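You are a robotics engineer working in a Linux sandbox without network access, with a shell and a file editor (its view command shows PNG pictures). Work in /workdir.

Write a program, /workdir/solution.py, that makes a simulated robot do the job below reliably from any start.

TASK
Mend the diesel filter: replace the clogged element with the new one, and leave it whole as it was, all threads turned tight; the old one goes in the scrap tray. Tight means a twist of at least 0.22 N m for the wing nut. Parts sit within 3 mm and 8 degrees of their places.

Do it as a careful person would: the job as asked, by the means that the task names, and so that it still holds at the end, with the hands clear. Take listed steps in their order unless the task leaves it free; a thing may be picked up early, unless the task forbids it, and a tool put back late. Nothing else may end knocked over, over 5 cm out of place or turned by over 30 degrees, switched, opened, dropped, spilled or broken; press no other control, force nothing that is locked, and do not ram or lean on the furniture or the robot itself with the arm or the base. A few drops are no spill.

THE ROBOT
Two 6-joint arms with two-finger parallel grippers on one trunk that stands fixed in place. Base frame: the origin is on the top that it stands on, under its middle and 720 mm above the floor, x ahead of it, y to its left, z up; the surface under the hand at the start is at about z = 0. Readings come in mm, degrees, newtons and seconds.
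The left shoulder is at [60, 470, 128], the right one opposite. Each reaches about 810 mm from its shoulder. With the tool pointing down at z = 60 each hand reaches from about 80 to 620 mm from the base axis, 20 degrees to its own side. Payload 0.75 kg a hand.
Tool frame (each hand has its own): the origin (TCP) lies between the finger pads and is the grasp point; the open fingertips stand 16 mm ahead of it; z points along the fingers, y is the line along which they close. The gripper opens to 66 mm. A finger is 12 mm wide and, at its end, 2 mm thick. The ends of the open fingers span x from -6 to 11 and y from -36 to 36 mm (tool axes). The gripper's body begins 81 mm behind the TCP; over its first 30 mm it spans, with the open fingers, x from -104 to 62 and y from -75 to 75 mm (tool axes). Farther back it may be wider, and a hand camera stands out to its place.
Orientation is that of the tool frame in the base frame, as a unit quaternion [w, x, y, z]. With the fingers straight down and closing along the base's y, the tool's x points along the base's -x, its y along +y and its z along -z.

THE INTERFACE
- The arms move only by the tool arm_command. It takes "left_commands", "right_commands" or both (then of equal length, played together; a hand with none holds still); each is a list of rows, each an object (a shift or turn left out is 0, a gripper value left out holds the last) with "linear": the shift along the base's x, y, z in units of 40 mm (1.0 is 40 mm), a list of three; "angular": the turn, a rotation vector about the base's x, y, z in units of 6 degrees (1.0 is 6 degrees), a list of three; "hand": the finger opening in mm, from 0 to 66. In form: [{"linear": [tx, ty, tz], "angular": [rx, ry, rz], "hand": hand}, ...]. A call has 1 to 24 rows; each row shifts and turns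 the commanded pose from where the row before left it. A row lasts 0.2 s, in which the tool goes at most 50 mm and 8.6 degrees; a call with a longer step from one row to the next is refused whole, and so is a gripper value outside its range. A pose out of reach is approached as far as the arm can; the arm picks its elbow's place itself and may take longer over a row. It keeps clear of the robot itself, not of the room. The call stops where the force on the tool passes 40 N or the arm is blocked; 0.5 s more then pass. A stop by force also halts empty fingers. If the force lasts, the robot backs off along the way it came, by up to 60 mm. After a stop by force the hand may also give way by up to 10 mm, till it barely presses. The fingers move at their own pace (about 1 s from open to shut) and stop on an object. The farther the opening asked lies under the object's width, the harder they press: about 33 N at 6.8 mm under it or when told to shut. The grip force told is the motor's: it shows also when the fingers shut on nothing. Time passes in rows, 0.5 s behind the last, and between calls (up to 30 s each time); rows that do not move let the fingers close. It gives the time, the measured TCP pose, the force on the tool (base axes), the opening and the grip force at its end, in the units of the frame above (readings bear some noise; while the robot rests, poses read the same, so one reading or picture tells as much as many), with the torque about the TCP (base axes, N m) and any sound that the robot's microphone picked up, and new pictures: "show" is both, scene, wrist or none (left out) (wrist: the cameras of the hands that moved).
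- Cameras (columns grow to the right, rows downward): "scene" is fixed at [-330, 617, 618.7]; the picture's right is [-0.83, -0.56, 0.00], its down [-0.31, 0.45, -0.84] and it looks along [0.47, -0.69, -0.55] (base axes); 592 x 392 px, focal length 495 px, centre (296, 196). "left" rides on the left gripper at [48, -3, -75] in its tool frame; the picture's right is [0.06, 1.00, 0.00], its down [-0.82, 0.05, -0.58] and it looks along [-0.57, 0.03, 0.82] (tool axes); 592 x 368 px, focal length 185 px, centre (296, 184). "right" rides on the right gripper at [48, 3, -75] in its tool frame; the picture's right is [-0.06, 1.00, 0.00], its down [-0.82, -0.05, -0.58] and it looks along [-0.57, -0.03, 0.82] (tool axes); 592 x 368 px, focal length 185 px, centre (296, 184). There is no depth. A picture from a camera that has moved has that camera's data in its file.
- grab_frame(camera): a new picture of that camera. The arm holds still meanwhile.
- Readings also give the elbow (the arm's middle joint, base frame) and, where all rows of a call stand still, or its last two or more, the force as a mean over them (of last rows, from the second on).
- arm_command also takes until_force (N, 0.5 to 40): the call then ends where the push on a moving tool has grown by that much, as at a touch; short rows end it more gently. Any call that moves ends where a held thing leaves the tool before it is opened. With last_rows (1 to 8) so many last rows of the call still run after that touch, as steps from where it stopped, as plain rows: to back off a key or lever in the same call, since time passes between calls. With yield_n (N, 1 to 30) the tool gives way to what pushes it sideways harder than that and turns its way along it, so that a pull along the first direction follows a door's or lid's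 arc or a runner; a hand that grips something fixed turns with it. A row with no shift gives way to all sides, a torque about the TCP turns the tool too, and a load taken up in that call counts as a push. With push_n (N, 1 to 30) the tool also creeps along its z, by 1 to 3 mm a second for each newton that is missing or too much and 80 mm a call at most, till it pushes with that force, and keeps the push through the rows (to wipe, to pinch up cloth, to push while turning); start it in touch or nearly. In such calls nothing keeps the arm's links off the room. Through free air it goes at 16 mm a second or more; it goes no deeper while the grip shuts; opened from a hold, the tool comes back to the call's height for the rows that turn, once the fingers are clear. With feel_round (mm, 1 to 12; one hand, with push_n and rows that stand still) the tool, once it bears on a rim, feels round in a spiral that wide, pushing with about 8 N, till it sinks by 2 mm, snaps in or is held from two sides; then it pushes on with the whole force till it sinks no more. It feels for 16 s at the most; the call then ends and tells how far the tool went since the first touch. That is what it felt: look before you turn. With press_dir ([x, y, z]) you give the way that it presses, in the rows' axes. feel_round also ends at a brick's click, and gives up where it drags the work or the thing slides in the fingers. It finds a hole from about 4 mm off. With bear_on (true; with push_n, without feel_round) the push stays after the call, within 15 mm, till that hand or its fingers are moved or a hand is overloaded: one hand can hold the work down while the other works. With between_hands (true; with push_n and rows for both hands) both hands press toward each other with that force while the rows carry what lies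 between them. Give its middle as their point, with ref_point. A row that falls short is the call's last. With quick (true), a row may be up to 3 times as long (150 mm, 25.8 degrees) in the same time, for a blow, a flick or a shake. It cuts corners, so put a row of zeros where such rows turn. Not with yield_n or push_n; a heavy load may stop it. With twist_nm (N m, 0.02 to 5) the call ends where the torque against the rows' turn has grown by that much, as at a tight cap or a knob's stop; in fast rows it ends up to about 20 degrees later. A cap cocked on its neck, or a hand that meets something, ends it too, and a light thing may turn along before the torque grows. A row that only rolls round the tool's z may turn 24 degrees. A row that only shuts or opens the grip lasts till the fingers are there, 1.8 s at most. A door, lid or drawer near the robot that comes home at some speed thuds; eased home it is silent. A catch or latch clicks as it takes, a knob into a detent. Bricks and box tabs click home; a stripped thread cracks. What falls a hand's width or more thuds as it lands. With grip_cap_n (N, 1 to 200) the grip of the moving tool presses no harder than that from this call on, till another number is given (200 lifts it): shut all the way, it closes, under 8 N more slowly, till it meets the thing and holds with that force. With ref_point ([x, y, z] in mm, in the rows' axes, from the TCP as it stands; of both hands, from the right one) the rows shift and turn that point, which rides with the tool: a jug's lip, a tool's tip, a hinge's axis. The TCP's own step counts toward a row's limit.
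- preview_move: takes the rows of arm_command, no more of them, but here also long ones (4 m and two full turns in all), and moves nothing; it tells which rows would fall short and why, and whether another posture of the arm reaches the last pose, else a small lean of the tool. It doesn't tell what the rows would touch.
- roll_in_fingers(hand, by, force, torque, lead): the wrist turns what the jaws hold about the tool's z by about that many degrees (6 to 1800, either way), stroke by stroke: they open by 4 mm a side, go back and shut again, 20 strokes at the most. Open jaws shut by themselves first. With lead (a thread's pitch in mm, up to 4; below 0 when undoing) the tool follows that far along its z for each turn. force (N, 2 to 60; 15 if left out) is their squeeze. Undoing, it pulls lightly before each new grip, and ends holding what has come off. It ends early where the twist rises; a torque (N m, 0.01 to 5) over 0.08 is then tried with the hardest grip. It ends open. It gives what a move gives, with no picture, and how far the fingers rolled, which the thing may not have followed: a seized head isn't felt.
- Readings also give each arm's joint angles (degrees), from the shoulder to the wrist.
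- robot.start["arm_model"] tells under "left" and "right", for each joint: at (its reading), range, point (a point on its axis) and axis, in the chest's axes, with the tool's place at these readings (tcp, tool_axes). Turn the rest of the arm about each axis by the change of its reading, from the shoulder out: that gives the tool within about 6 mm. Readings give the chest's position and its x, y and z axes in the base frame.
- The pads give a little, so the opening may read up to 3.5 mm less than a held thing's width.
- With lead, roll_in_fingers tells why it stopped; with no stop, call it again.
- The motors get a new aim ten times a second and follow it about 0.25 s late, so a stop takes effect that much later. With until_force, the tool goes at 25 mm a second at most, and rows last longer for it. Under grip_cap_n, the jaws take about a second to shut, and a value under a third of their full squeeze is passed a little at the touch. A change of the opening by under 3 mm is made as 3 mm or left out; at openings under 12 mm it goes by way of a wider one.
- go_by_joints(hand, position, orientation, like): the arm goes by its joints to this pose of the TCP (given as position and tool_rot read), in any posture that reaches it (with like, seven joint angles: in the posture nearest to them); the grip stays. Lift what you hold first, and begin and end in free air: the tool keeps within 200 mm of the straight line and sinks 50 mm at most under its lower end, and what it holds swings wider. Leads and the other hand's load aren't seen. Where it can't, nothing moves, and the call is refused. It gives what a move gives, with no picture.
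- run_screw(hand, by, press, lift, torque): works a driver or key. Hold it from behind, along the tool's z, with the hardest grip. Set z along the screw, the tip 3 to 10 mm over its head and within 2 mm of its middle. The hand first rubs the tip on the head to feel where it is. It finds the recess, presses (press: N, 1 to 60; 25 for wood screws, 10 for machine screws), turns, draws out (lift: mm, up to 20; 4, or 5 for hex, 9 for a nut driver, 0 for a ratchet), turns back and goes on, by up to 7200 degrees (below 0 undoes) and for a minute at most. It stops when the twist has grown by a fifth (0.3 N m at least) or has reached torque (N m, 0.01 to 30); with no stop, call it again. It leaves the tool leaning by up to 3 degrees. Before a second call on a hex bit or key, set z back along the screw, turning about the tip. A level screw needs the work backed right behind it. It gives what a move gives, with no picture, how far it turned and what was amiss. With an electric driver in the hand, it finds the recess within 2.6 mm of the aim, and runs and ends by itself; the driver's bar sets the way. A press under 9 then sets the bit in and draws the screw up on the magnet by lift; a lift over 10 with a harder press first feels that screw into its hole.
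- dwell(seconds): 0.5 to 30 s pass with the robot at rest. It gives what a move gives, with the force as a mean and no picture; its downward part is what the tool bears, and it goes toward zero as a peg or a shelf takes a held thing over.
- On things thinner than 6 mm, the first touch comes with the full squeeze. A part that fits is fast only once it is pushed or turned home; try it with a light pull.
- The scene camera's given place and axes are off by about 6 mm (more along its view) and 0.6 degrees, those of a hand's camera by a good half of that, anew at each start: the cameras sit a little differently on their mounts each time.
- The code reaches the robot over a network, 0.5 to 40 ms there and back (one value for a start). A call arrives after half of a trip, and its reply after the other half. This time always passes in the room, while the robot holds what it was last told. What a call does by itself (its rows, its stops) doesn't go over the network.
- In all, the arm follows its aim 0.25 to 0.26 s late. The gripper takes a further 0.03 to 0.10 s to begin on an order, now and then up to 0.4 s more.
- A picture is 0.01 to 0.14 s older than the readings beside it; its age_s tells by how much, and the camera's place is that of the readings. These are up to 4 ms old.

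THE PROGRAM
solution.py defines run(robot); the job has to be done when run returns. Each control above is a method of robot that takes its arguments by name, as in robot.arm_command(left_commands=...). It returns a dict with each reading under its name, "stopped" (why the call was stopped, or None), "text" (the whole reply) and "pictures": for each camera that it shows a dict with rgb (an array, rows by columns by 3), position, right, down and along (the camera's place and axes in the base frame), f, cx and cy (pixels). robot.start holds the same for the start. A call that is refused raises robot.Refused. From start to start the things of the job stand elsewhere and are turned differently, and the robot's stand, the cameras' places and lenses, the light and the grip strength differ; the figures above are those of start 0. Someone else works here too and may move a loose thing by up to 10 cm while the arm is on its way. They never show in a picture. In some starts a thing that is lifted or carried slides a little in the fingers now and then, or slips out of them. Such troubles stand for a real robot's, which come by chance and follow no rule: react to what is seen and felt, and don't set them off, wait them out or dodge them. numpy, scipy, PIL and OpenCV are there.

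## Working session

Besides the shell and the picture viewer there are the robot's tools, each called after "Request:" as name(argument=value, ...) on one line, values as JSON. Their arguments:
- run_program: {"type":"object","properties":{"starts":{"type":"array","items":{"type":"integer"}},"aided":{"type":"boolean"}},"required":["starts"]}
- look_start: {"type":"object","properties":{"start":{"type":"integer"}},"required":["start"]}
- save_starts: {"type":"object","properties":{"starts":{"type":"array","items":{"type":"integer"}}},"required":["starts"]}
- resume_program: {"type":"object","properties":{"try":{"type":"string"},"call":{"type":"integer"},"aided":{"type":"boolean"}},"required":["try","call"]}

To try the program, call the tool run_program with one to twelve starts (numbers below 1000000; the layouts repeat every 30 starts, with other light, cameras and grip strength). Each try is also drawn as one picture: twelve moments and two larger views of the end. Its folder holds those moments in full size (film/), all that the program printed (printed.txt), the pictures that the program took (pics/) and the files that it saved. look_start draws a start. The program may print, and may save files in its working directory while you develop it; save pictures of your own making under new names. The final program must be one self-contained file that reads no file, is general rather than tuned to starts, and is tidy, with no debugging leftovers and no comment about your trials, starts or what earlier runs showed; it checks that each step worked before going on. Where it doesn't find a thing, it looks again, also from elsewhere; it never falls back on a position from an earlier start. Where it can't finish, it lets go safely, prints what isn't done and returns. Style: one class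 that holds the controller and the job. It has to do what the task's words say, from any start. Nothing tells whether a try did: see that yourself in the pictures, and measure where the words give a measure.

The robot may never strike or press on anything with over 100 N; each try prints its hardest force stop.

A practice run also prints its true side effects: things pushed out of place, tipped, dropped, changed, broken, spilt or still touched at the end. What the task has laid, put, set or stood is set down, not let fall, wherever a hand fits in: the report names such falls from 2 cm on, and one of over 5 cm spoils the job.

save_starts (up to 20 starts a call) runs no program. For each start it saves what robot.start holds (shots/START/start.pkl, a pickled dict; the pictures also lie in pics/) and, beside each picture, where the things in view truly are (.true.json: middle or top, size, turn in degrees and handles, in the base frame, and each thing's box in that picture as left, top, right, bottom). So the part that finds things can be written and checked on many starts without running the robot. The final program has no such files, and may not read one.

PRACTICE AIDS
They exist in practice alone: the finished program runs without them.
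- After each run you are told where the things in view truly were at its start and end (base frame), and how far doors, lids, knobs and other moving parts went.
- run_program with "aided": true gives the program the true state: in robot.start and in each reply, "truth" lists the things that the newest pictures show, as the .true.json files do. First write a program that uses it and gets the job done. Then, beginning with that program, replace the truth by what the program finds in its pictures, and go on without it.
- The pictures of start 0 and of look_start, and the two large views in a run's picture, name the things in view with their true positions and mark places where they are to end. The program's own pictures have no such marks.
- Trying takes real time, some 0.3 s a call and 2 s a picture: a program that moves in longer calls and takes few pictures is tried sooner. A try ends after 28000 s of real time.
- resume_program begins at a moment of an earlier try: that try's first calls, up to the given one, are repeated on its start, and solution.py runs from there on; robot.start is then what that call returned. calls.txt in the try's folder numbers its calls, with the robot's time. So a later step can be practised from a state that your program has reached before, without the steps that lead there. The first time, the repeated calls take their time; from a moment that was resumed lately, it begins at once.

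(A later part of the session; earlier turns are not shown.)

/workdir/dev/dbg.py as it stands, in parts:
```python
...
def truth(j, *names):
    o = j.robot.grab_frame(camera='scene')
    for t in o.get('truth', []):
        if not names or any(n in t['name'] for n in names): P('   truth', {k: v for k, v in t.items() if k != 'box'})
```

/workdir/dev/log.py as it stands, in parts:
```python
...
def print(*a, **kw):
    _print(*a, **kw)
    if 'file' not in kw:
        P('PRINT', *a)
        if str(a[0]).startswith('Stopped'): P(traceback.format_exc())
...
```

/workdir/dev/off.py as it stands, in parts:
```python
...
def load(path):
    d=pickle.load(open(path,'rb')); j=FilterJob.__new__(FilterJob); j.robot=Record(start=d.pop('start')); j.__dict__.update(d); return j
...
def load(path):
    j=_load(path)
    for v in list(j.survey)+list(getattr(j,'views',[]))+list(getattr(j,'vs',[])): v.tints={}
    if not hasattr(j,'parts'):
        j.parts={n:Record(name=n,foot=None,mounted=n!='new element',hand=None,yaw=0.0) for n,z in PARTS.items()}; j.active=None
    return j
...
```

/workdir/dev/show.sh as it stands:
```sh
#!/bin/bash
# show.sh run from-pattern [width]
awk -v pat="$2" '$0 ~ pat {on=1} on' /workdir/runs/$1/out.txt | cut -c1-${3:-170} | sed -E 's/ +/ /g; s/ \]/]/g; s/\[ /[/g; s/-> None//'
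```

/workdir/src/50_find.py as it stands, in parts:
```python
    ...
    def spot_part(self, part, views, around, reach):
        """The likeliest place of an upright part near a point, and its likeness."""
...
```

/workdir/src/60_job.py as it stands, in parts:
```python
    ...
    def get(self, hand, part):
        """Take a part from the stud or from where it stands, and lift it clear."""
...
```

```bash
cd /workdir; F='s/ +/ /g; s/ \]/]/g; s/\[ /[/g; s/-> None//'; grep -n "DROP\|PRINT" runs/054_start235/out.txt | cut -c1-120 | head -30; dev/show.sh 054_start235 "DROP strip.spring" 190 | grep -v "^ *pose 0\|RSS" | sed -E 's/\| head.*spring/| spring/' | head -90
```

```text
187:DROP strip(spring) [19.8, -250.4, 190.2]
188:PRINT Trying again: the spring has left the fingers.
246:PRINT Trying again: the right arm did not get there: stopped in row 6 (right hand): the force on the tool passed its
282:PRINT Trying again: the right arm did not get there: stopped in row 6 (right hand): the force on the tool passed its
318:PRINT Trying again: the right arm did not get there: stopped in row 7 (right hand): the force on the tool passed its
348:PRINT Trying again: the right arm did not get there: stopped in row 6 (right hand): the force on the tool passed its
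384:PRINT Trying again: the right arm did not get there: stopped in row 6 (right hand): the force on the tool passed its
415:PRINT Trying again: the right arm did not get there: stopped in row 6 (right hand): the force on the tool passed its
445:PRINT Trying again: the right arm did not get there: stopped in row 6 (right hand): the force on the tool passed its
476:PRINT Trying again: the right arm did not get there: stopped in row 6 (right hand): the force on the tool passed its
534:PRINT Trying again: the right arm did not get there: stopped in row 6 (right hand): the force on the tool passed its
570:PRINT Trying again: the right arm did not get there: stopped in row 6 (right hand): the force on the tool passed its
600:PRINT Trying again: the right arm did not get there: stopped in row 6 (right hand): the force on the tool passed its
653:PRINT Trying again: the right arm did not get there: stopped in row 7 (right hand): the force on the tool passed its
683:PRINT Trying again: the right arm did not get there: stopped in row 6 (right hand): the force on the tool passed its
684:PRINT Stopped: the spring could not be handled. Not done: take off the spring; put the old element in the scrap tray
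DROP strip(spring) [19.8, -250.4, 190.2]
PRINT Trying again: the spring has left the fingers.
> recover (spring) [call 306, 408 s]
 > search (spring) [call 307, 409 s]
 > look_round (right, [-63.94 -275.54]) [call 307, 409 s]
 view 37 call 312 tcp [-56.28 -273.04 191.29] | spring [-25, -110, 8] y113 t90; cover [199, 121, 47] y120 t0; washer [-3, -227,
 view 38 call 317 tcp [-68.76 -269.23 189.61] | spring [-25, -110, 8] y113 t90; cover [199, 121, 47] y120 t0; washer [-3, -227,
 view 39 call 322 tcp [-68.45 -281.28 190.01] | spring [-25, -110, 8] y113 t90; cover [199, 121, 47] y120 t0; washer [-3, -227,
 guesses 1.08 [-38. -312.] L0 up; 1.08 [-3. -185.] L0 lies; 1.07 [-38. -312.] L0 up; 1.06 [-44. -386.] L0 up; 1.01 [-11. -252.] L0 lies
 > look_round (right, [-38.34 -311.64], 64) [call 322, 427 s]
 view 40 call 328 tcp [-29.91 -310.19 71.37] | spring [-25, -110, 8] y113 t90; cover [199, 121, 47] y120 t0; washer [-3, -227,
 view 41 call 334 tcp [-42.06 -303.22 69.9] | spring [-25, -110, 8] y113 t90; cover [199, 121, 47] y120 t0; washer [-3, -227,
 view 42 call 340 tcp [-42.88 -318.74 70.72] | spring [-25, -110, 8] y113 t90; cover [199, 121, 47] y120 t0; washer [-3, -227,
 > look_round (right, [-2.94 -184.74], 64) [call 340, 483 s]
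 view 43 call 347 tcp [5.19 -185.42 70.13] | spring [-25, -110, 8] y113 t90; cover [199, 121, 47] y120 t0; washer [-3, -227,
 view 44 call 353 tcp [23.26 -188. 71.15] | spring [-25, -110, 8] y113 t90; cover [199, 121, 47] y120 t0; washer [-3, -227,
 view 45 call 359 tcp [-9.54 -189.52 70.05] | spring [-25, -110, 8] y113 t90; cover [199, 121, 47] y120 t0; washer [-3, -227,
 > look_round (right, [-44.34 -386.24], 64) [call 359, 523 s]
 view 46 call 366 tcp [-37.18 -382.55 178.35] | spring [-25, -110, 8] y113 t90; cover [199, 121, 47] y120 t0; washer [-3, -227,
 view 47 call 372 tcp [-49.33 -380.31 154.59] | spring [-25, -110, 8] y113 t90; cover [199, 121, 47] y120 t0; washer [-3, -227,
 view 48 call 378 tcp [-46.31 -393.42 177.65] | spring [-25, -110, 8] y113 t90; cover [199, 121, 47] y120 t0; washer [-3, -227,
 > look_round (right, [40 -330]) [call 378, 553 s]
 view 49 call 385 tcp [48.22 -331.8 189.95] | spring [-25, -110, 8] y113 t90; cover [199, 121, 47] y120 t0; washer [-3, -227,
 view 50 call 390 tcp [39.26 -322.02 189.62] | spring [-25, -110, 8] y113 t90; cover [199, 121, 47] y120 t0; washer [-3, -227,
 view 51 call 395 tcp [33.34 -333.01 189.54] | spring [-25, -110, 8] y113 t90; cover [199, 121, 47] y120 t0; washer [-3, -227,
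 guesses 1.50 [174. -252.] L0 up; 1.13 [141. -168.] L9 up; 1.11 [-80. -229.] L9 up; 1.01 [189. -405.] L9 up; 0.97 [-32. -317.] L0 up
 > look_round (right, [174.2 -251.5], 64) [call 395, 579 s]
 view 52 call 401 tcp [179.52 -257.09 69.64] | spring [-25, -110, 8] y113 t90; cover [199, 121, 47] y120 t0; washer [-3, -227,
 view 53 call 407 tcp [178.44 -244.9 93.78] | spring [-25, -110, 8] y113 t90; cover [199, 121, 47] y120 t0; washer [-3, -227,
 view 54 call 413 tcp [167.74 -251.53 93.67] | spring [-25, -110, 8] y113 t90; cover [199, 121, 47] y120 t0; washer [-3, -227,
 > look_round (right, [140.9 -168.5], 73) [call 413, 632 s]
 view 55 call 420 tcp [147.6 -174.09 91.54] | spring [-25, -110, 8] y113 t90; cover [199, 121, 47] y120 t0; washer [-3, -227,
 view 56 call 426 tcp [143.81 -161.94 93.67] | spring [-25, -110, 8] y113 t90; cover [199, 121, 47] y120 t0; washer [-3, -227,
 view 57 call 432 tcp [133.26 -170.5 92.59] | spring [-25, -110, 8] y113 t90; cover [199, 121, 47] y120 t0; washer [-3, -227,
 > look_round (right, [-79.8 -229.1], 73) [call 432, 668 s]
 view 58 call 439 tcp [-71.33 -227.83 81.26] | spring [-25, -110, 8] y113 t90; cover [199, 121, 47] y120 t0; washer [-3, -227,
 view 59 call 445 tcp [-84.77 -222.14 82.17] | spring [-25, -110, 8] y113 t90; cover [199, 121, 47] y120 t0; washer [-3, -227,
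 view 60 call 451 tcp [-84.61 -234.18 106.65] | spring [-25, -110, 8] y113 t90; cover [199, 121, 47] y120 t0; washer [-3, -227,
 > look_round (right, [188.9 -405.], 73) [call 451, 702 s]
 view 61 call 459 tcp [189.1 -414.35 154.45] | spring [-25, -110, 8] y113 t90; cover [199, 121, 47] y120 t0; washer [-3, -227,
 view 62 call 465 tcp [195.17 -401.98 81.19] | spring [-25, -110, 8] y113 t90; cover [199, 121, 47] y120 t0; washer [-3, -227,
 view 63 call 471 tcp [182.62 -400.09 152.75] | spring [-25, -110, 8] y113 t90; cover [199, 121, 47] y120 t0; washer [-3, -227,
 > look_round (right, [40 -165]) [call 471, 741 s]
 view 64 call 477 tcp [46.74 -166.47 189.56] | spring [-25, -110, 8] y113 t90; cover [199, 121, 47] y120 t0; washer [-3, -227,
 view 65 call 482 tcp [79.17 -180.34 190.34] | spring [-25, -110, 8] y113 t90; cover [199, 121, 47] y120 t0; washer [-3, -227,
 view 66 call 487 tcp [32.87 -168.31 190.66] | spring [-25, -110, 8] y113 t90; cover [199, 121, 47] y120 t0; washer [-3, -227,
 guesses 2.31 [126. -312.] L0 up; 1.60 [-35. -303.] L0 up; 1.58 [-35. -303.] L0 up; 1.31 [-101. -14.] L9 up; 1.11 [-39. -92.] L0 up
 > look_round (right, [125.5 -311.8], 64) [call 487, 764 s]
 view 67 call 493 tcp [131.53 -317. 70.4] | spring [-25, -110, 8] y113 t90; cover [199, 121, 47] y120 t0; washer [-3, -227,
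PRINT Trying again: the right arm did not get there: stopped in row 6 (right hand): the force on the tool passed its limit at 40 N (the readings are from after the stop); the commanded pose 
> recover (spring) [call 497, 814 s]
 > search (spring) [call 498, 815 s]
 > look_round (right, [-63.94 -275.54]) [call 498, 815 s]
 view 68 call 504 tcp [-56.09 -275.33 189.48] | spring [-25, -110, 8] y113 t90; cover [199, 121, 47] y120 t0; washer [-3, -227,
 view 69 call 509 tcp [-68.05 -268.63 189.65] | spring [-25, -110, 8] y113 t90; cover [199, 121, 47] y120 t0; washer [-3, -227,
 view 70 call 514 tcp [-68.14 -282.2 189.97] | spring [-25, -110, 8] y113 t90; cover [199, 121, 47] y120 t0; washer [-3, -227,
 guesses 1.10 [31. -351.] L9 up; 1.09 [85. -104.] L0 up; 1.06 [-38. -312.] L0 up; 1.06 [-31. -390.] L0 up; 1.05 [-38. -312.] L0 up
 > look_round (right, [30.66 -350.84], 73) [call 514, 836 s]
 view 71 call 520 tcp [51.68 -343.54 178.82] | spring [-25, -110, 8] y113 t90; cover [199, 121, 47] y120 t0; washer [-3, -227,
 view 72 call 526 tcp [27.66 -342.51 153.35] | spring [-25, -110, 8] y113 t90; cover [199, 121, 47] y120 t0; washer [-3, -227,
 view 73 call 532 tcp [50.08 -340.65 177.95] | spring [-25, -110, 8] y113 t90; cover [199, 121, 47] y120 t0; washer [-3, -227,
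 > look_round (right, [84.96 -103.54], 64) [call 532, 890 s]
 view 74 call 539 tcp [91.89 -106.14 93.92] | spring [-25, -110, 8] y113 t90; cover [199, 121, 47] y120 t0; washer [-3, -227,
 view 75 call 545 tcp [85.76 -94.59 94.98] | spring [-25, -110, 8] y113 t90; cover [199, 121, 47] y120 t0; washer [-3, -227, 2]
 view 76 call 551 tcp [77.74 -105.71 106.31] | spring [-25, -110, 8] y113 t90; cover [199, 121, 47] y120 t0; washer [-3, -227,
 > look_round (right, [-38.34 -311.64], 64) [call 551, 926 s]
 view 77 call 558 tcp [-31.26 -308.84 70.5] | spring [-25, -110, 8] y113 t90; cover [199, 121, 47] y120 t0; washer [-3, -227,
 view 78 call 564 tcp [-42.67 -304.59 69.66] | spring [-25, -110, 8] y113 t90; cover [199, 121, 47] y120 t0; washer [-3, -227,
 view 79 call 570 tcp [-42.95 -318.39 70.99] | spring [-25, -110, 8] y113 t90; cover [199, 121, 47] y120 t0; washer [-3, -227,
 > look_round (right, [-30.64 -390.44], 64) [call 570, 962 s]
 view 80 call 577 tcp [53.97 -338.99 177.65] | spring [-25, -110, 8] y113 t90; cover [199, 121, 47] y120 t0; washer [-3, -227,
 view 81 call 583 tcp [-36.74 -385.74 153.91] | spring [-25, -110, 8] y113 t90; cover [199, 121, 47] y120 t0; washer [-3, -227,
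 view 82 call 590 tcp [30.34 -357.27 178.54] | spring [-25, -110, 8] y113 t90; cover [199, 121, 47] y120 t0; washer [-3, -227,
 > look_round (right, [40 -330]) [call 590, 996 s]
 view 83 call 597 tcp [48.79 -333.05 189.44] | spring [-25, -110, 8] y113 t90; cover [199, 121, 47] y120 t0; washer [-3, -227,
 view 84 call 602 tcp [38.74 -321.73 190.02] | spring [-25, -110, 8] y113 t90; cover [199, 121, 47] y120 t0; washer [-3, -227,
 view 85 call 607 tcp [32.45 -334.05 189.84] | spring [-25, -110, 8] y113 t90; cover [199, 121, 47] y120 t0; washer [-3, -227,
 guesses 2.50 [151. -262.] L0 up; 1.25 [151. -258.] L0 up; 1.04 [141. -168.] L9 up; 1.01 [-32. -317.] L0 up; 1.01 [-31. -317.] L0 up
 > look_round (right, [151.4 -261.7], 64) [call 607, 1024 s]
PRINT Trying again: the right arm did not get there: stopped in row 6 (right hand): the force on the tool passed its limit at 48 N (the readings are from after the stop); the commanded pose 
> recover (spring) [call 611, 1062 s]
 > search (spring) [call 612, 1063 s]
 > look_round (right, [-63.94 -275.54]) [call 612, 1063 s]
 view 86 call 618 tcp [-56.37 -274.94 188.96] | spring [-25, -110, 8] y113 t90; cover [199, 121, 47] y120 t0; washer [-3, -227,
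 view 87 call 624 tcp [-68.64 -268.39 189.47] | spring [-25, -110, 8] y113 t90; cover [199, 121, 47] y120 t0; washer [-3, -227,
 view 88 call 629 tcp [-69.03 -282.14 190.39] | spring [-25, -110, 8] y113 t90; cover [199, 121, 47] y120 t0; washer [-3, -227,
 guesses 1.12 [-3. -185.] L0 lies; 1.09 [103. -285.] L9 up; 1.03 [31. -350.] L9 up; 1.02 [44. -251.] L0 up; 1.00 [-38. -312.] L0 up
 > look_round (right, [-2.94 -184.74], 64) [call 629, 1084 s]
 view 89 call 635 tcp [6.33 -185.71 70.26] | spring [-25, -110, 8] y113 t90; cover [199, 121, 47] y120 t0; washer [-3, -227,
 view 90 call 641 tcp [24.86 -186.18 69.66] | spring [-25, -110, 8] y113 t90; cover [199, 121, 47] y120 t0; washer [-3, -227,
```

View /workdir/runs/054_start235/film.png

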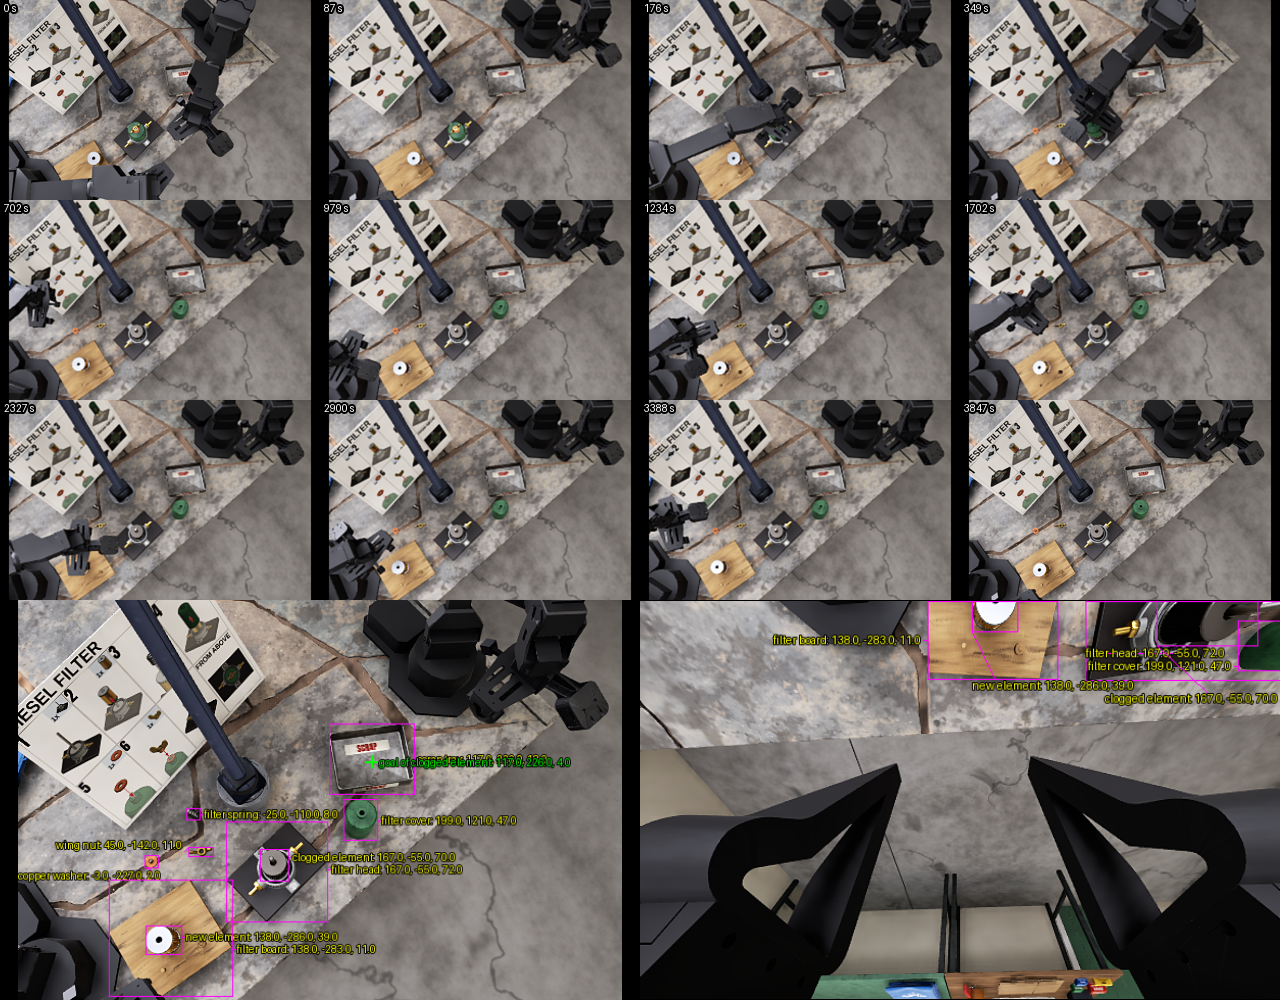

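```bash
cd /workdir; S='s/\| head.*(spring \[[^]]*\] y[-0-9]* t[0-9]*).*/| \1/'; awk '/DROP mount.spring/{on=1} on' runs/054_start230/out.txt | grep -v "^ *pose 0\|RSS\|^ *view" | cut -c1-200 | sed -E 's/ +/ /g; s/ \]/]/g; s/\[ /[/g; s/-> None//' | head -120; grep -o "spring \[[^]]*\] y[-0-9]* t[0-9]*" runs/054_start230/out.txt | uniq -c | tail
```

```text
DROP mount(spring) [210.1, -245.9, 190.4]
PRINT Trying again: the spring has left the fingers.
> recover (spring) [call 520, 701 s]
 > inspect (right, spring) [call 521, 702 s]
 fit_stud ([163.34 -24.34]) -> ([163.22 -25.27], 1.00) 
 > look_round (right, [163.22 -25.27]) [call 526, 705 s]
 inspect -> False 
 > search (spring) [call 541, 725 s]
 > look_round (right, [161.39 -24.31]) [call 541, 725 s]
 guesses 1.38 [172. 39.] L9 lies; 1.23 [168. -195.] L9 up; 1.15 [125. -163.] L9 up; 1.14 [101. 109.] L0 up; 1.12 [170. 136.] L0 up
 > look_round (left, [171.79 39.29], 73) [call 557, 750 s]
 > look_round (right, [168.39 -194.91], 73) [call 578, 819 s]
 > look_round (right, [125.29 -163.41], 73) [call 597, 853 s]
 > look_round (left, [101.49 109.19], 64) [call 616, 889 s]
 > look_round (left, [190 0]) [call 637, 932 s]
 guesses 1.44 [42. 171.] L9 up; 1.19 [64. -76.] L0 up; 1.16 [292. 115.] L0 up; 1.13 [125. -163.] L0 up; 1.13 [133. -54.] L9 up
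 > look_round (left, [42.5 170.6], 73) [call 655, 963 s]
 > look_round (right, [64.2 -76.4], 64) [call 674, 1029 s]
 > look_round (left, [291.6 114.9], 64) [call 693, 1066 s]
 > look_round (left, [40 0]) [call 713, 1104 s]
 guesses 1.52 [204. -124.] L0 up; 1.37 [195. -98.] L0 up; 1.15 [46. -143.] L0 up; 1.10 [-32. -95.] L0 up; 1.03 [-16. -121.] L0 lies
 > look_round (right, [203.6 -124.4], 64) [call 730, 1136 s]
 > look_round (right, [195.2 -98.1], 64) [call 749, 1193 s]
 > look_round (right, [46.3 -143.3], 64) [call 768, 1227 s]
 > look_round (right, [-32.2 -95.3], 64) [call 787, 1264 s]
 > look_round (right, [190 -165]) [call 806, 1303 s]
 guesses 2.13 [82. -278.] L4 up; 1.42 [349. -176.] L0 up; 1.16 [52. -164.] L0 up; 1.08 [344. -188.] L9 up; 1.06 [62. -248.] L4 up
 > look_round (right, [82.1 -277.8], 68) [call 823, 1332 s]
 > look_round (right, [349.4 -176.2], 64) [call 841, 1391 s]
 > look_round (right, [52.3 -163.6], 64) [call 860, 1424 s]
 > look_round (right, [343.8 -188.5], 73) [call 879, 1460 s]
 > look_round (left, [340 0]) [call 897, 1491 s]
 guesses 1.64 [192. -103.] L9 up; 1.50 [176. 140.] L0 up; 1.19 [239. 78.] L0 lies; 1.07 [207. -33.] L0 up; 1.06 [298. -134.] L0 up
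 > look_round (left, [176.4 140.5], 64) [call 916, 1523 s]
 > look_round (left, [238.8 77.8], 64) [call 934, 1574 s]
 > look_round (right, [207.2 -33.3], 64) [call 953, 1608 s]
 pose 1.31 [206. -26.1] L9 axis [0.1 0.99 0.]
 > look_round (right, [40 -165]) [call 972, 1638 s]
 guesses 1.35 [202. -323.] L0 up; 1.25 [-22. -286.] L0 up; 1.23 [-22. -286.] L0 up; 1.16 [163. -127.] L9 up; 1.15 [162. -127.] L9 up
 > look_round (right, [202.2 -323.], 64) [call 989, 1667 s]
 pose 1.26 [215.4 -329.] L0 axis [0.1 0.99 0.]
 handy (spring) -> False 
 > rescue (spring) [call 1007, 1719 s]
 plan_rescue (spring) -> (235.51, right, R, [216.39 -319.55 8.], [-0.1 -0.99 -0.]) 
 > grasp (right, spring, R) [call 1010, 1728 s]
 poise (right, [215.24 -330.49 38.], R)  | n2 at [215.48 -330.5 39.14] F [0.5, 0.7, 2.6] w 34.0 g 0 miss [0.24 -0.01 1.14]
 sink (right, 23.00) -> False | n2 at [215.95 -330.98 22.65] F [-1.1, -0.3, 3.1] w 34.0 g 0
 sink (right, 12.00) -> True | n9 at [216.31 -330.92 15.29] F [-2.3, -3.8, 18.7] w 34.2 g 1
 shut_on (right, spring)  | n1 at [216.61 -330.57 15.59] F [-3.3, -3.3, 0.4] w 16.0 g 29
 > empty_hand (right) [call 1026, 1748 s]
 parking_spot (right, spring, 44.00, True) -> (188.68, [332. -360. 0.], -7.96) | n0 at [216.73 -331.19 189.11] F [-0.3, 0.3, -3.7] w 16.0 g 29
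 > set_down (right, [332. -360. 0.], -7.96) [call 1026, 1748 s]
 HELD spring thought 181.6 true 171.0 tilt 90
 sink (right, 21.59) -> False | n5 at [330.33 -359.75 21.77] F [-0.3, 0.1, 1.7] w 16.0 g 29
 sink (right, 1.59) -> True | n9 at [331.14 -359.05 14.32] F [-1.0, 0.5, 11.9] w 16.0 g 29
 sink (right, 14.72) -> False | n1 at [331.47 -359.1 14.34] F [1.7, 0.5, 6.7] w 16.0 g 29
 let_go (right)  | n3 at [331.43 -355.85 14.43] F [2.4, 3.9, 4.3] w 33.6 g 0
 pose 1.11 [336.5 -360.5] L0 axis [1. 0. 0.]
PRINT Trying again: the spring does not stand where it should.
> recover (spring) [call 1052, 1781 s]
 > search (spring) [call 1053, 1781 s]
 > look_round (right, [332.91 -359.25]) [call 1053, 1781 s]
 guesses 1.22 [193. -380.] L0 up; 1.20 [193. -381.] L0 up; 1.15 [180. -237.] L9 up; 1.08 [174. -219.] L9 up; 1.06 [349. -341.] L0 lies
 > look_round (right, [193.11 -380.25], 64) [call 1071, 1805 s]
 > look_round (right, [179.81 -237.35], 73) [call 1089, 1854 s]
 > look_round (right, [174.21 -219.45], 73) [call 1108, 1889 s]
 > look_round (right, [340 -330]) [call 1127, 1926 s]
 guesses 1.18 [313. -180.] L0 up; 1.16 [312. -180.] L0 up; 1.15 [257. -415.] L9 up; 1.11 [361. -255.] L0 lies; 1.09 [192. -376.] L0 up
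 > look_round (right, [312.7 -179.7], 64) [call 1145, 1957 s]
 > look_round (right, [256.6 -414.8], 73) [call 1163, 2009 s]
 > look_round (right, [360.8 -254.8], 64) [call 1182, 2046 s]
 > look_round (right, [190 -330]) [call 1200, 2075 s]
 guesses 1.20 [329. -408.] L0 up; 1.14 [352. -168.] L9 lies; 1.10 [318. -378.] L0 up; 1.01 [74. -275.] L4 up; 1.01 [305. -390.] L0 up
 > look_round (right, [329.1 -407.8], 64) [call 1217, 2100 s]
 > look_round (right, [352.2 -167.8], 73) [call 1235, 2154 s]
 > look_round (right, [317.9 -378.], 64) [call 1253, 2184 s]
 > look_round (right, [73.7 -275.], 68) [call 1272, 2219 s]
 > look_round (right, [340 -165]) [call 1290, 2252 s]
 guesses 1.29 [273. -326.] L0 up; 1.20 [204. -48.] L9 lies; 1.15 [192. -131.] L0 up; 1.11 [345. -79.] L9 lies; 1.08 [348. -332.] L0 lies
 > look_round (right, [273.1 -326.5], 64) [call 1307, 2282 s]
 > look_round (right, [203.8 -48.2], 73) [call 1325, 2331 s]
 pose 1.39 [205. -42.2] L9 axis [0.21 0.98 0.]
 > look_round (right, [192.5 -131.], 64) [call 1344, 2362 s]
 > look_round (right, [345.2 -79.4], 73) [call 1363, 2396 s]
 handy (spring) -> False 
 > rescue (spring) [call 1383, 2430 s]
 plan_rescue (spring) -> (827.17, left, R, [203.02 -51.49 17.], [0.21 0.98 0.]) 
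 > grasp (left, spring, R) [call 1387, 2444 s]
 poise (left, [206.85 -33.48 125.], R)  | n6 at [206.92 -33.08 124.14] F [0.3, -0.9, 2.5] w 33.6 g 0 miss [0.06 0.4 -0.86]
 sink (left, 29.68) -> True | n6 at [219.34 -32.99 69.22] F [4.1, -0.9, 4.9] w 33.2 g 0
PRINT Trying again: the fingers met something beside the spring.
> recover (spring) [call 1399, 2461 s]
 > search (spring) [call 1400, 2462 s]
 > look_round (right, [203.02 -51.49]) [call 1400, 2462 s]
 guesses 1.31 [51. -151.] L0 up; 1.21 [235. 93.] L0 lies; 1.19 [173. 39.] L9 lies; 1.14 [317. -37.] L0 up; 1.05 [47. -111.] L0 up
 > look_round (right, [51.32 -150.99], 64) [call 1417, 2488 s]
 > look_round (left, [235.42 92.51], 64) [call 1435, 2544 s]
 > look_round (left, [173.22 39.31], 73) [call 1456, 2584 s]
 > look_round (right, [317.22 -36.79], 64) [call 1475, 2620 s]
 > look_round (left, [190 0]) [call 1495, 2654 s]
 guesses 1.45 [42. 170.] L9 up; 1.14 [129. -58.] L0 up; 1.10 [57. -96.] L0 up; 1.08 [60. -60.] L0 up; 1.07 [198. -104.] L0 lies
 > look_round (left, [42.5 169.9], 73) [call 1515, 2687 s]
 > look_round (right, [128.7 -57.8], 64) [call 1533, 2748 s]
 > look_round (right, [57.2 -96.], 64) [call 1552, 2780 s]
 > look_round (right, [60. -59.9], 64) [call 1571, 2818 s]
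 > look_round (right, [190 -165]) [call 1590, 2858 s]
 guesses 2.08 [81. -278.] L4 up; 1.58 [349. -175.] L0 up; 1.19 [52. -164.] L0 up; 1.15 [42. -193.] L4 up; 1.15 [62. -248.] L4 up
 > look_round (right, [80.7 -278.5], 68) [call 1607, 2885 s]
 > look_round (right, [349.4 -174.8], 64) [call 1625, 2936 s]
 > look_round (right, [52.3 -163.6], 64) [call 1644, 2970 s]
 > look_round (right, [41.8 -192.7], 68) [call 1663, 3004 s]
 > look_round (left, [340 0]) [call 1682, 3044 s]
 guesses 1.52 [192. -103.] L9 up; 1.42 [176. 140.] L0 up; 1.32 [211. -30.] L9 up; 1.11 [241. 78.] L0 lies; 1.10 [298. -134.] L0 up
 > look_round (right, [191.8 -103.], 73) [call 1702, 3080 s]
 > look_round (left, [176.4 140.5], 64) [call 1721, 3127 s]
 > look_round (right, [210.7 -30.5], 73) [call 1742, 3168 s]
 pose 1.32 [207.1 -24.5] L9 axis [0.1 0.99 0.]
 > look_round (left, [241.4 77.8], 64) [call 1761, 3198 s]
 > look_round (left, [40 0]) [call 1782, 3237 s]
 guesses 1.52 [204. -126.] L0 up; 1.45 [198. -119.] L9 up; 1.11 [46. -143.] L0 up; 1.05 [-32. -100.] L0 up; 1.03 [-32. -100.] L0 up
      2 spring [166, -22, 110] y-98 t0
      1 spring [311, -331, 180] y-74 t0
      8 spring [312, -332, 10] y-74 t0
      8 spring [246, -363, 10] y-77 t0
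     43 spring [219, -325, 8] y-6 t90
      1 spring [338, -357, 182] y-98 t90
    146 spring [339, -357, 8] y-98 t90
```

```bash
cd /workdir; awk '/DROP mount.new/{on=1} on' runs/054_start237/out.txt | grep -v "^ *pose 0\|RSS\|^ *view" | cut -c1-200 | sed -E 's/ +/ /g; s/ \]/]/g; s/\[ /[/g; s/-> None//' | head -50; grep -o "new \[[^]]*\] y[-0-9]* t[0-9]*" runs/054_start237/out.txt | uniq -c | head -12
```

```text
DROP mount(new element) [156.0, -100.5, 216.9]
PRINT Trying again: the new element has left the fingers.
> recover (new element) [call 393, 534 s]
 > inspect (right, new element) [call 394, 536 s]
 fit_stud ([157.62 -8.29]) -> ([157.82 -7.49], 0.88) 
 > look_round (right, [157.82 -7.49]) [call 398, 539 s]
 inspect -> False 
 > search (new element) [call 415, 560 s]
 > look_round (right, [157.87 -8.67]) [call 415, 560 s]
 guesses 0.96 [128. 90.] L0 lies; 0.73 [203. -44.] L0 lies
 > look_round (left, [128.07 89.93], 105) [call 433, 586 s]
 > look_round (right, [203.27 -43.67], 105) [call 454, 634 s]
 > look_round (right, [190 0]) [call 473, 664 s]
 guesses 0.93 [134. 91.] L0 lies; 0.81 [150. 45.] L0 lies; 0.72 [206. -43.] L0 lies; 0.69 [160. -165.] L0 lies
 > look_round (left, [149.8 45.4], 105) [call 490, 693 s]
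 > look_round (right, [160.2 -164.8], 105) [call 511, 742 s]
 pose 1.02 [162.6 -158.8] L0 axis [0.21 0.98 0.]
 > look_round (right, [40 0]) [call 530, 773 s]
 guesses 1.03 [163. -160.] L0 lies; 1.01 [-110. -100.] L0 up; 0.95 [159. -157.] L9 lies; 0.90 [192. -51.] L0 lies; 0.70 [128. 35.] L0 lies
 > look_round (right, [-109.6 -100.2], 105) [call 547, 802 s]
 !! call 556 ["right hand out of reach, approached as far as the arm can: row 6 (row 6: the arm would meet the robot's body; short by 0.0 mm and 3.0 degrees)"]
PRINT Trying again: the right arm did not get there: out of reach.
> recover (new element) [call 556, 827 s]
 > inspect (right, new element) [call 557, 828 s]
 fit_stud ([157.82 -7.49]) -> ([158.28 -7.97], 0.78) 
 > look_round (right, [158.28 -7.97]) [call 561, 835 s]
 inspect -> False 
 > search (new element) [call 577, 855 s]
 > look_round (right, [157.87 -8.67]) [call 577, 855 s]
 guesses 0.95 [131. 93.] L0 lies; 0.73 [203. -44.] L0 lies
 > look_round (left, [130.67 92.53], 105) [call 593, 880 s]
 > look_round (right, [203.27 -43.67], 105) [call 614, 927 s]
 > look_round (right, [190 0]) [call 633, 957 s]
 guesses 0.91 [134. 93.] L0 lies; 0.83 [150. 45.] L0 lies; 0.76 [206. -43.] L0 lies; 0.75 [160. -165.] L0 lies
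 > look_round (left, [149.8 45.4], 105) [call 651, 985 s]
 > look_round (right, [160.2 -164.8], 105) [call 672, 1033 s]
 > look_round (right, [40 0]) [call 691, 1064 s]
 guesses 1.00 [-110. -100.] L0 up; 0.91 [161. -157.] L9 lies; 0.91 [118. 83.] L0 lies; 0.90 [192. -51.] L0 lies; 0.87 [159. -157.] L9 lies
 > look_round (right, [-109.6 -100.2], 105) [call 708, 1093 s]
 !! call 717 ["right hand out of reach, approached as far as the arm can: row 6 (row 6: the arm would meet the robot's body; short by 0.0 mm and 3.0 degrees)"]
PRINT Trying again: the right arm did not get there: out of reach.
> recover (new element) [call 717, 1118 s]
 > inspect (right, new element) [call 718, 1119 s]
 fit_stud ([158.28 -7.97]) -> ([158.4 -8.08], 0.78) 
 > look_round (right, [158.4 -8.08]) [call 722, 1125 s]
 inspect -> False 
 > search (new element) [call 737, 1145 s]
 > look_round (right, [157.87 -8.67]) [call 737, 1145 s]
 guesses 0.93 [131. 93.] L0 lies; 0.72 [200. -175.] L0 up; 0.71 [203. -44.] L0 lies
 > look_round (left, [130.67 92.53], 105) [call 753, 1170 s]
     31 new [159, -197, 39] y157 t0
    320 new [164, -161, 30] y166 t74
      1 new [264, -318, 219] y-113 t74
      7 new [258, -315, 22] y-112 t90
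      1 new [249, -311, 198] y54 t170
      3 new [243, -306, 30] y57 t180
      1 new [158, -8, 198] y-27 t180
     67 new [161, -8, 70] y-27 t180
      2 new [161, -7, 70] y-27 t180
     10 new [161, -7, 70] y-28 t180
```

```bash
cd /workdir; cat > /tmp/a.py <<'E'
import re,glob,numpy as np
key={'spring':'spring','washer':'washer','wing nut':'nut','cover':'cover','new element':'new','old element':'clo'}
res={k:([],[]) for k in key}
for f in glob.glob('/workdir/runs/04[2-9]_*/out.txt')+glob.glob('/workdir/runs/05*/out.txt'):
    part=None; true={}; depth=None
    for l in open(f):
        m=re.match(r' *> search \((.*?)\)',l)
        if m: part=m.group(1)
        elif re.match(r' *(handy|> rescue|PRINT|> strip|> mount|> scrap|> fasten)',l): part=None
        if ' view ' in l:
            for n,x,y,z,t in re.findall(r'(\w+) \[(-?\d+), (-?\d+), (-?\d+)\] y-?\d+ t(\d+)',l): true[n]=(float(x),float(y),int(t))
        m=re.match(r' *pose ([\d.]+) \[ *(-?[\d.]+) +(-?[\d.]+) *\]',l)
        if m and part and key[part] in true:
            d=np.hypot(float(m.group(2))-true[key[part]][0],float(m.group(3))-true[key[part]][1])
            res[part][int(d<14)].append(float(m.group(1)))
for k,(f,t) in res.items():
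    print(k,'false',len(f),np.percentile(f,[10,50,75,90,97]).round(2) if f else '','true',len(t),np.percentile(t,[0,5,10,25,50]).round(2) if t else '')
E
python3 /tmp/a.py; python3 - <<'E'
import pickle,glob,numpy as np
np.set_printoptions(precision=2,suppress=True)
for f in sorted(glob.glob('/workdir/shots/3[0-3]?/start.pkl'))[:30]:
    p=pickle.load(open(f,'rb'))['pictures']['scene']; print(f[15:18],np.round(p['position']),np.round(p['along'],2),round(p['f']),end=' | ')
E
```

```text
spring false 395 [0.4  0.55 0.72 0.96 1.27] true 32 [0.75 0.94 1.27 1.54 1.82]
washer false 33 [0.5  0.68 0.74 0.91 0.94] true 35 [1.22 1.24 1.25 1.25 1.67]
wing nut false 36 [0.36 0.51 0.72 0.78 0.9 ] true 19 [0.94 1.04 1.06 1.42 1.48]
cover false 13 [0.35 0.47 0.58 0.69 1.18] true 35 [0.76 0.88 0.9  1.28 1.37]
new element false 56 [0.42 0.6  0.68 0.72 0.74] true 21 [0.73 0.78 0.98 1.   1.03]
old element false 0  true 1 [1.77 1.77 1.77 1.77 1.77]
301 [-362.  711.  689.] [ 0.58 -0.64 -0.51] 470 | 302 [-274. -501.  930.] [ 0.45  0.47 -0.76] 434 | 303 [-173. -413.  811.] [ 0.34  0.48 -0.81] 498 | 304 [-553.  778.  790.] [ 0.54 -0.66 -0.53] 538 | 305 [-582. -525. 1017.] [ 0.57  0.42 -0.71] 538 | 306 [ 612.  152. 1291.] [-0.37 -0.08 -0.92] 538 | 307 [-357.  499.  708.] [ 0.46 -0.6  -0.66] 469 | 308 [-397. -515.  634.] [ 0.62  0.56 -0.55] 506 | 309 [-670. -674.  832.] [ 0.66  0.53 -0.53] 538 | 310 [-395. -458.  684.] [ 0.63  0.48 -0.61] 480 | 311 [-322.  601.  802.] [ 0.54 -0.53 -0.65] 469 | 312 [ 729.  991. 1258.] [-0.35 -0.62 -0.7 ] 538 | 313 [  570. -1748.  1292.] [-0.2   0.8  -0.56] 538 | 314 [-115.  540.  701.] [ 0.36 -0.65 -0.67] 485 | 315 [-313.  352.  783.] [ 0.46 -0.52 -0.72] 538 | 316 [-356.  547.  589.] [ 0.49 -0.71 -0.51] 514 | 317 [-368.  489.  646.] [ 0.54 -0.59 -0.6 ] 479 | 318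 [ 376.   85. 1014.] [-0.27 -0.1  -0.96] 459 | 319 [556. 239. 962.] [-0.5  -0.19 -0.84] 538 | 320 [-195.  541.  975.] [ 0.3  -0.6  -0.74] 523 | 321 [-415. -391.  682.] [ 0.67  0.41 -0.61] 488 | 322 [-460. -744. 1006.] [ 0.5   0.53 -0.68] 538 | 323 [-408.  345.  820.] [ 0.48 -0.48 -0.73] 507 | 324 [424. 418. 900.] [-0.33 -0.45 -0.83] 414 | 325 [377. 133. 977.] [-0.26 -0.1  -0.96] 445 | 326 [-605.  731.  757.] [ 0.56 -0.68 -0.48] 538 | 327 [ 281. -514.  829.] [-0.18  0.61 -0.77] 516 | 328 [-390. -514.  707.] [ 0.59  0.51 -0.63] 475 | 329 [ 498. -423.  959.] [-0.33  0.47 -0.82] 538 | 330 [-350. -563. 1161.] [ 0.38  0.45 -0.81] 538 | 
```

```bash
cd /workdir; cat > /tmp/a.py <<'E'
exec(open('/workdir/dev/off.py').read())
true,false=[],[]; t0=time.time()
for f in sorted(glob.glob('/workdir/runs/05[0-2]_*/state.pkl'))+['/workdir/runs/054_start235/state.pkl']:
    j=load(f); p=j.parts['new element']; n=0
    for v in j.views[::2][:60]:
        if not hasattr(v,'feet') or v.feet['new element'][0] is None or v.feet['new element'][1] or (v.load and v.load[0]=='new element') or any('new' in s for s in v.stack): continue
        foot=v.feet['new element'][0]
        s,l=j.spot_part(p,[v],foot,110); t=v.truth.get('new element'); v.tints={}
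        ref=np.array(t['centre'][:2]) if t else foot[:2]
        d=np.linalg.norm(s[:2]-ref)
        (true if d<14 else false).append((l,f[14:26],v.call,np.linalg.norm(v.tcp[:2]-ref).round(),d.round()))
print(time.time()-t0,len(true),len(false))
print(np.percentile([a[0] for a in true],[10,25,50,75]), np.percentile([a[0] for a in true if a[3]<150],[10,25,50,75]), sum(a[3]<150 for a in true), sum(a[3]<150 for a in false))
for a in sorted(false)[-8:]: print(a)
E
python3 /tmp/a.py
```

```text
10.909319877624512 82 337
[0.33 0.47 0.67 0.73] [0.28 0.6  0.68 0.73] 17 19
(0.2948080897331238, '054_start235', 62, np.float64(173.0), np.float64(59.0))
(0.29889869689941406, '050_start212', 73, np.float64(196.0), np.float64(89.0))
(0.33395785093307495, '052_start223', 200, np.float64(164.0), np.float64(109.0))
(0.3543188273906708, '052_start228', 320, np.float64(108.0), np.float64(75.0))
(0.35607215762138367, '052_start229', 210, np.float64(216.0), np.float64(109.0))
(0.3600202798843384, '052_start226', 195, np.float64(124.0), np.float64(97.0))
(0.37746545672416687, '054_start235', 426, np.float64(118.0), np.float64(95.0))
(0.38347774744033813, '052_start229', 188, np.float64(350.0), np.float64(71.0))
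```

```bash
cd /workdir; for f in runs/04[0-9]_*/out.txt runs/05[0-2]*/out.txt; do grep -q "DROP\|new element has left" $f && continue; grep -o "new \[[^]]*\] y[-0-9]* t[0-9]*" $f | uniq | awk -v f=$f '{gsub(/[],[]/,""); if ($4<45) {if (NR>1 && (($2-x)^2+($3-y)^2>400)) print f, x, y, z, "->", $2,$3,$4,$6; x=$2;y=$3;z=$4}}'; done; grep -n "follow_cover\|stand_by\|look_round" src/*
```

```text
runs/040_start46/out.txt 87 229 39 -> 191 163 22 t90
runs/040_start61/out.txt 86 207 39 -> 283 67 22 t90
runs/040_start64/out.txt 119 301 39 -> 454 305 22 t90
runs/040_start72/out.txt 133 -281 39 -> 246 -326 30 t89
runs/043_start72/out.txt 133 -282 39 -> 194 -290 39 t0
runs/051_start216/out.txt 142 -188 39 -> 122 -248 39 t0
runs/051_start218/out.txt 114 279 39 -> 64 312 39 t0
src/60_job.py:3:    def stand_by(self, hand):
src/60_job.py:11:            self.stand_by(self.active)
src/60_job.py:18:    def look_round(self, hand, place, z=np.inf):
src/60_job.py:32:            self.follow_cover(views[-1])
src/60_job.py:35:    def follow_cover(self, view):
src/60_job.py:57:            views = self.look_round(hand, self.stud)
src/60_job.py:72:            views += self.look_round(hand, tray.middle if likeness > 0.37 else before)
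src/60_job.py:119:            for guess in self.guesses(part, self.look_round(self.nearer_hand(place), place), place)[:4]:
src/60_job.py:123:                    views = self.look_round(hand, guess.middle, guess.level + part.height + 45)
src/60_job.py:223:        if self.follow_cover(view) and self.clearance(position, rot, part) < 15:
src/60_job.py:238:            if not self.follow_cover(self.look(hand)):
src/60_job.py:260:            views += self.look_round(hand, self.stud)
src/60_job.py:605:                    self.stand_by(self.active)
```

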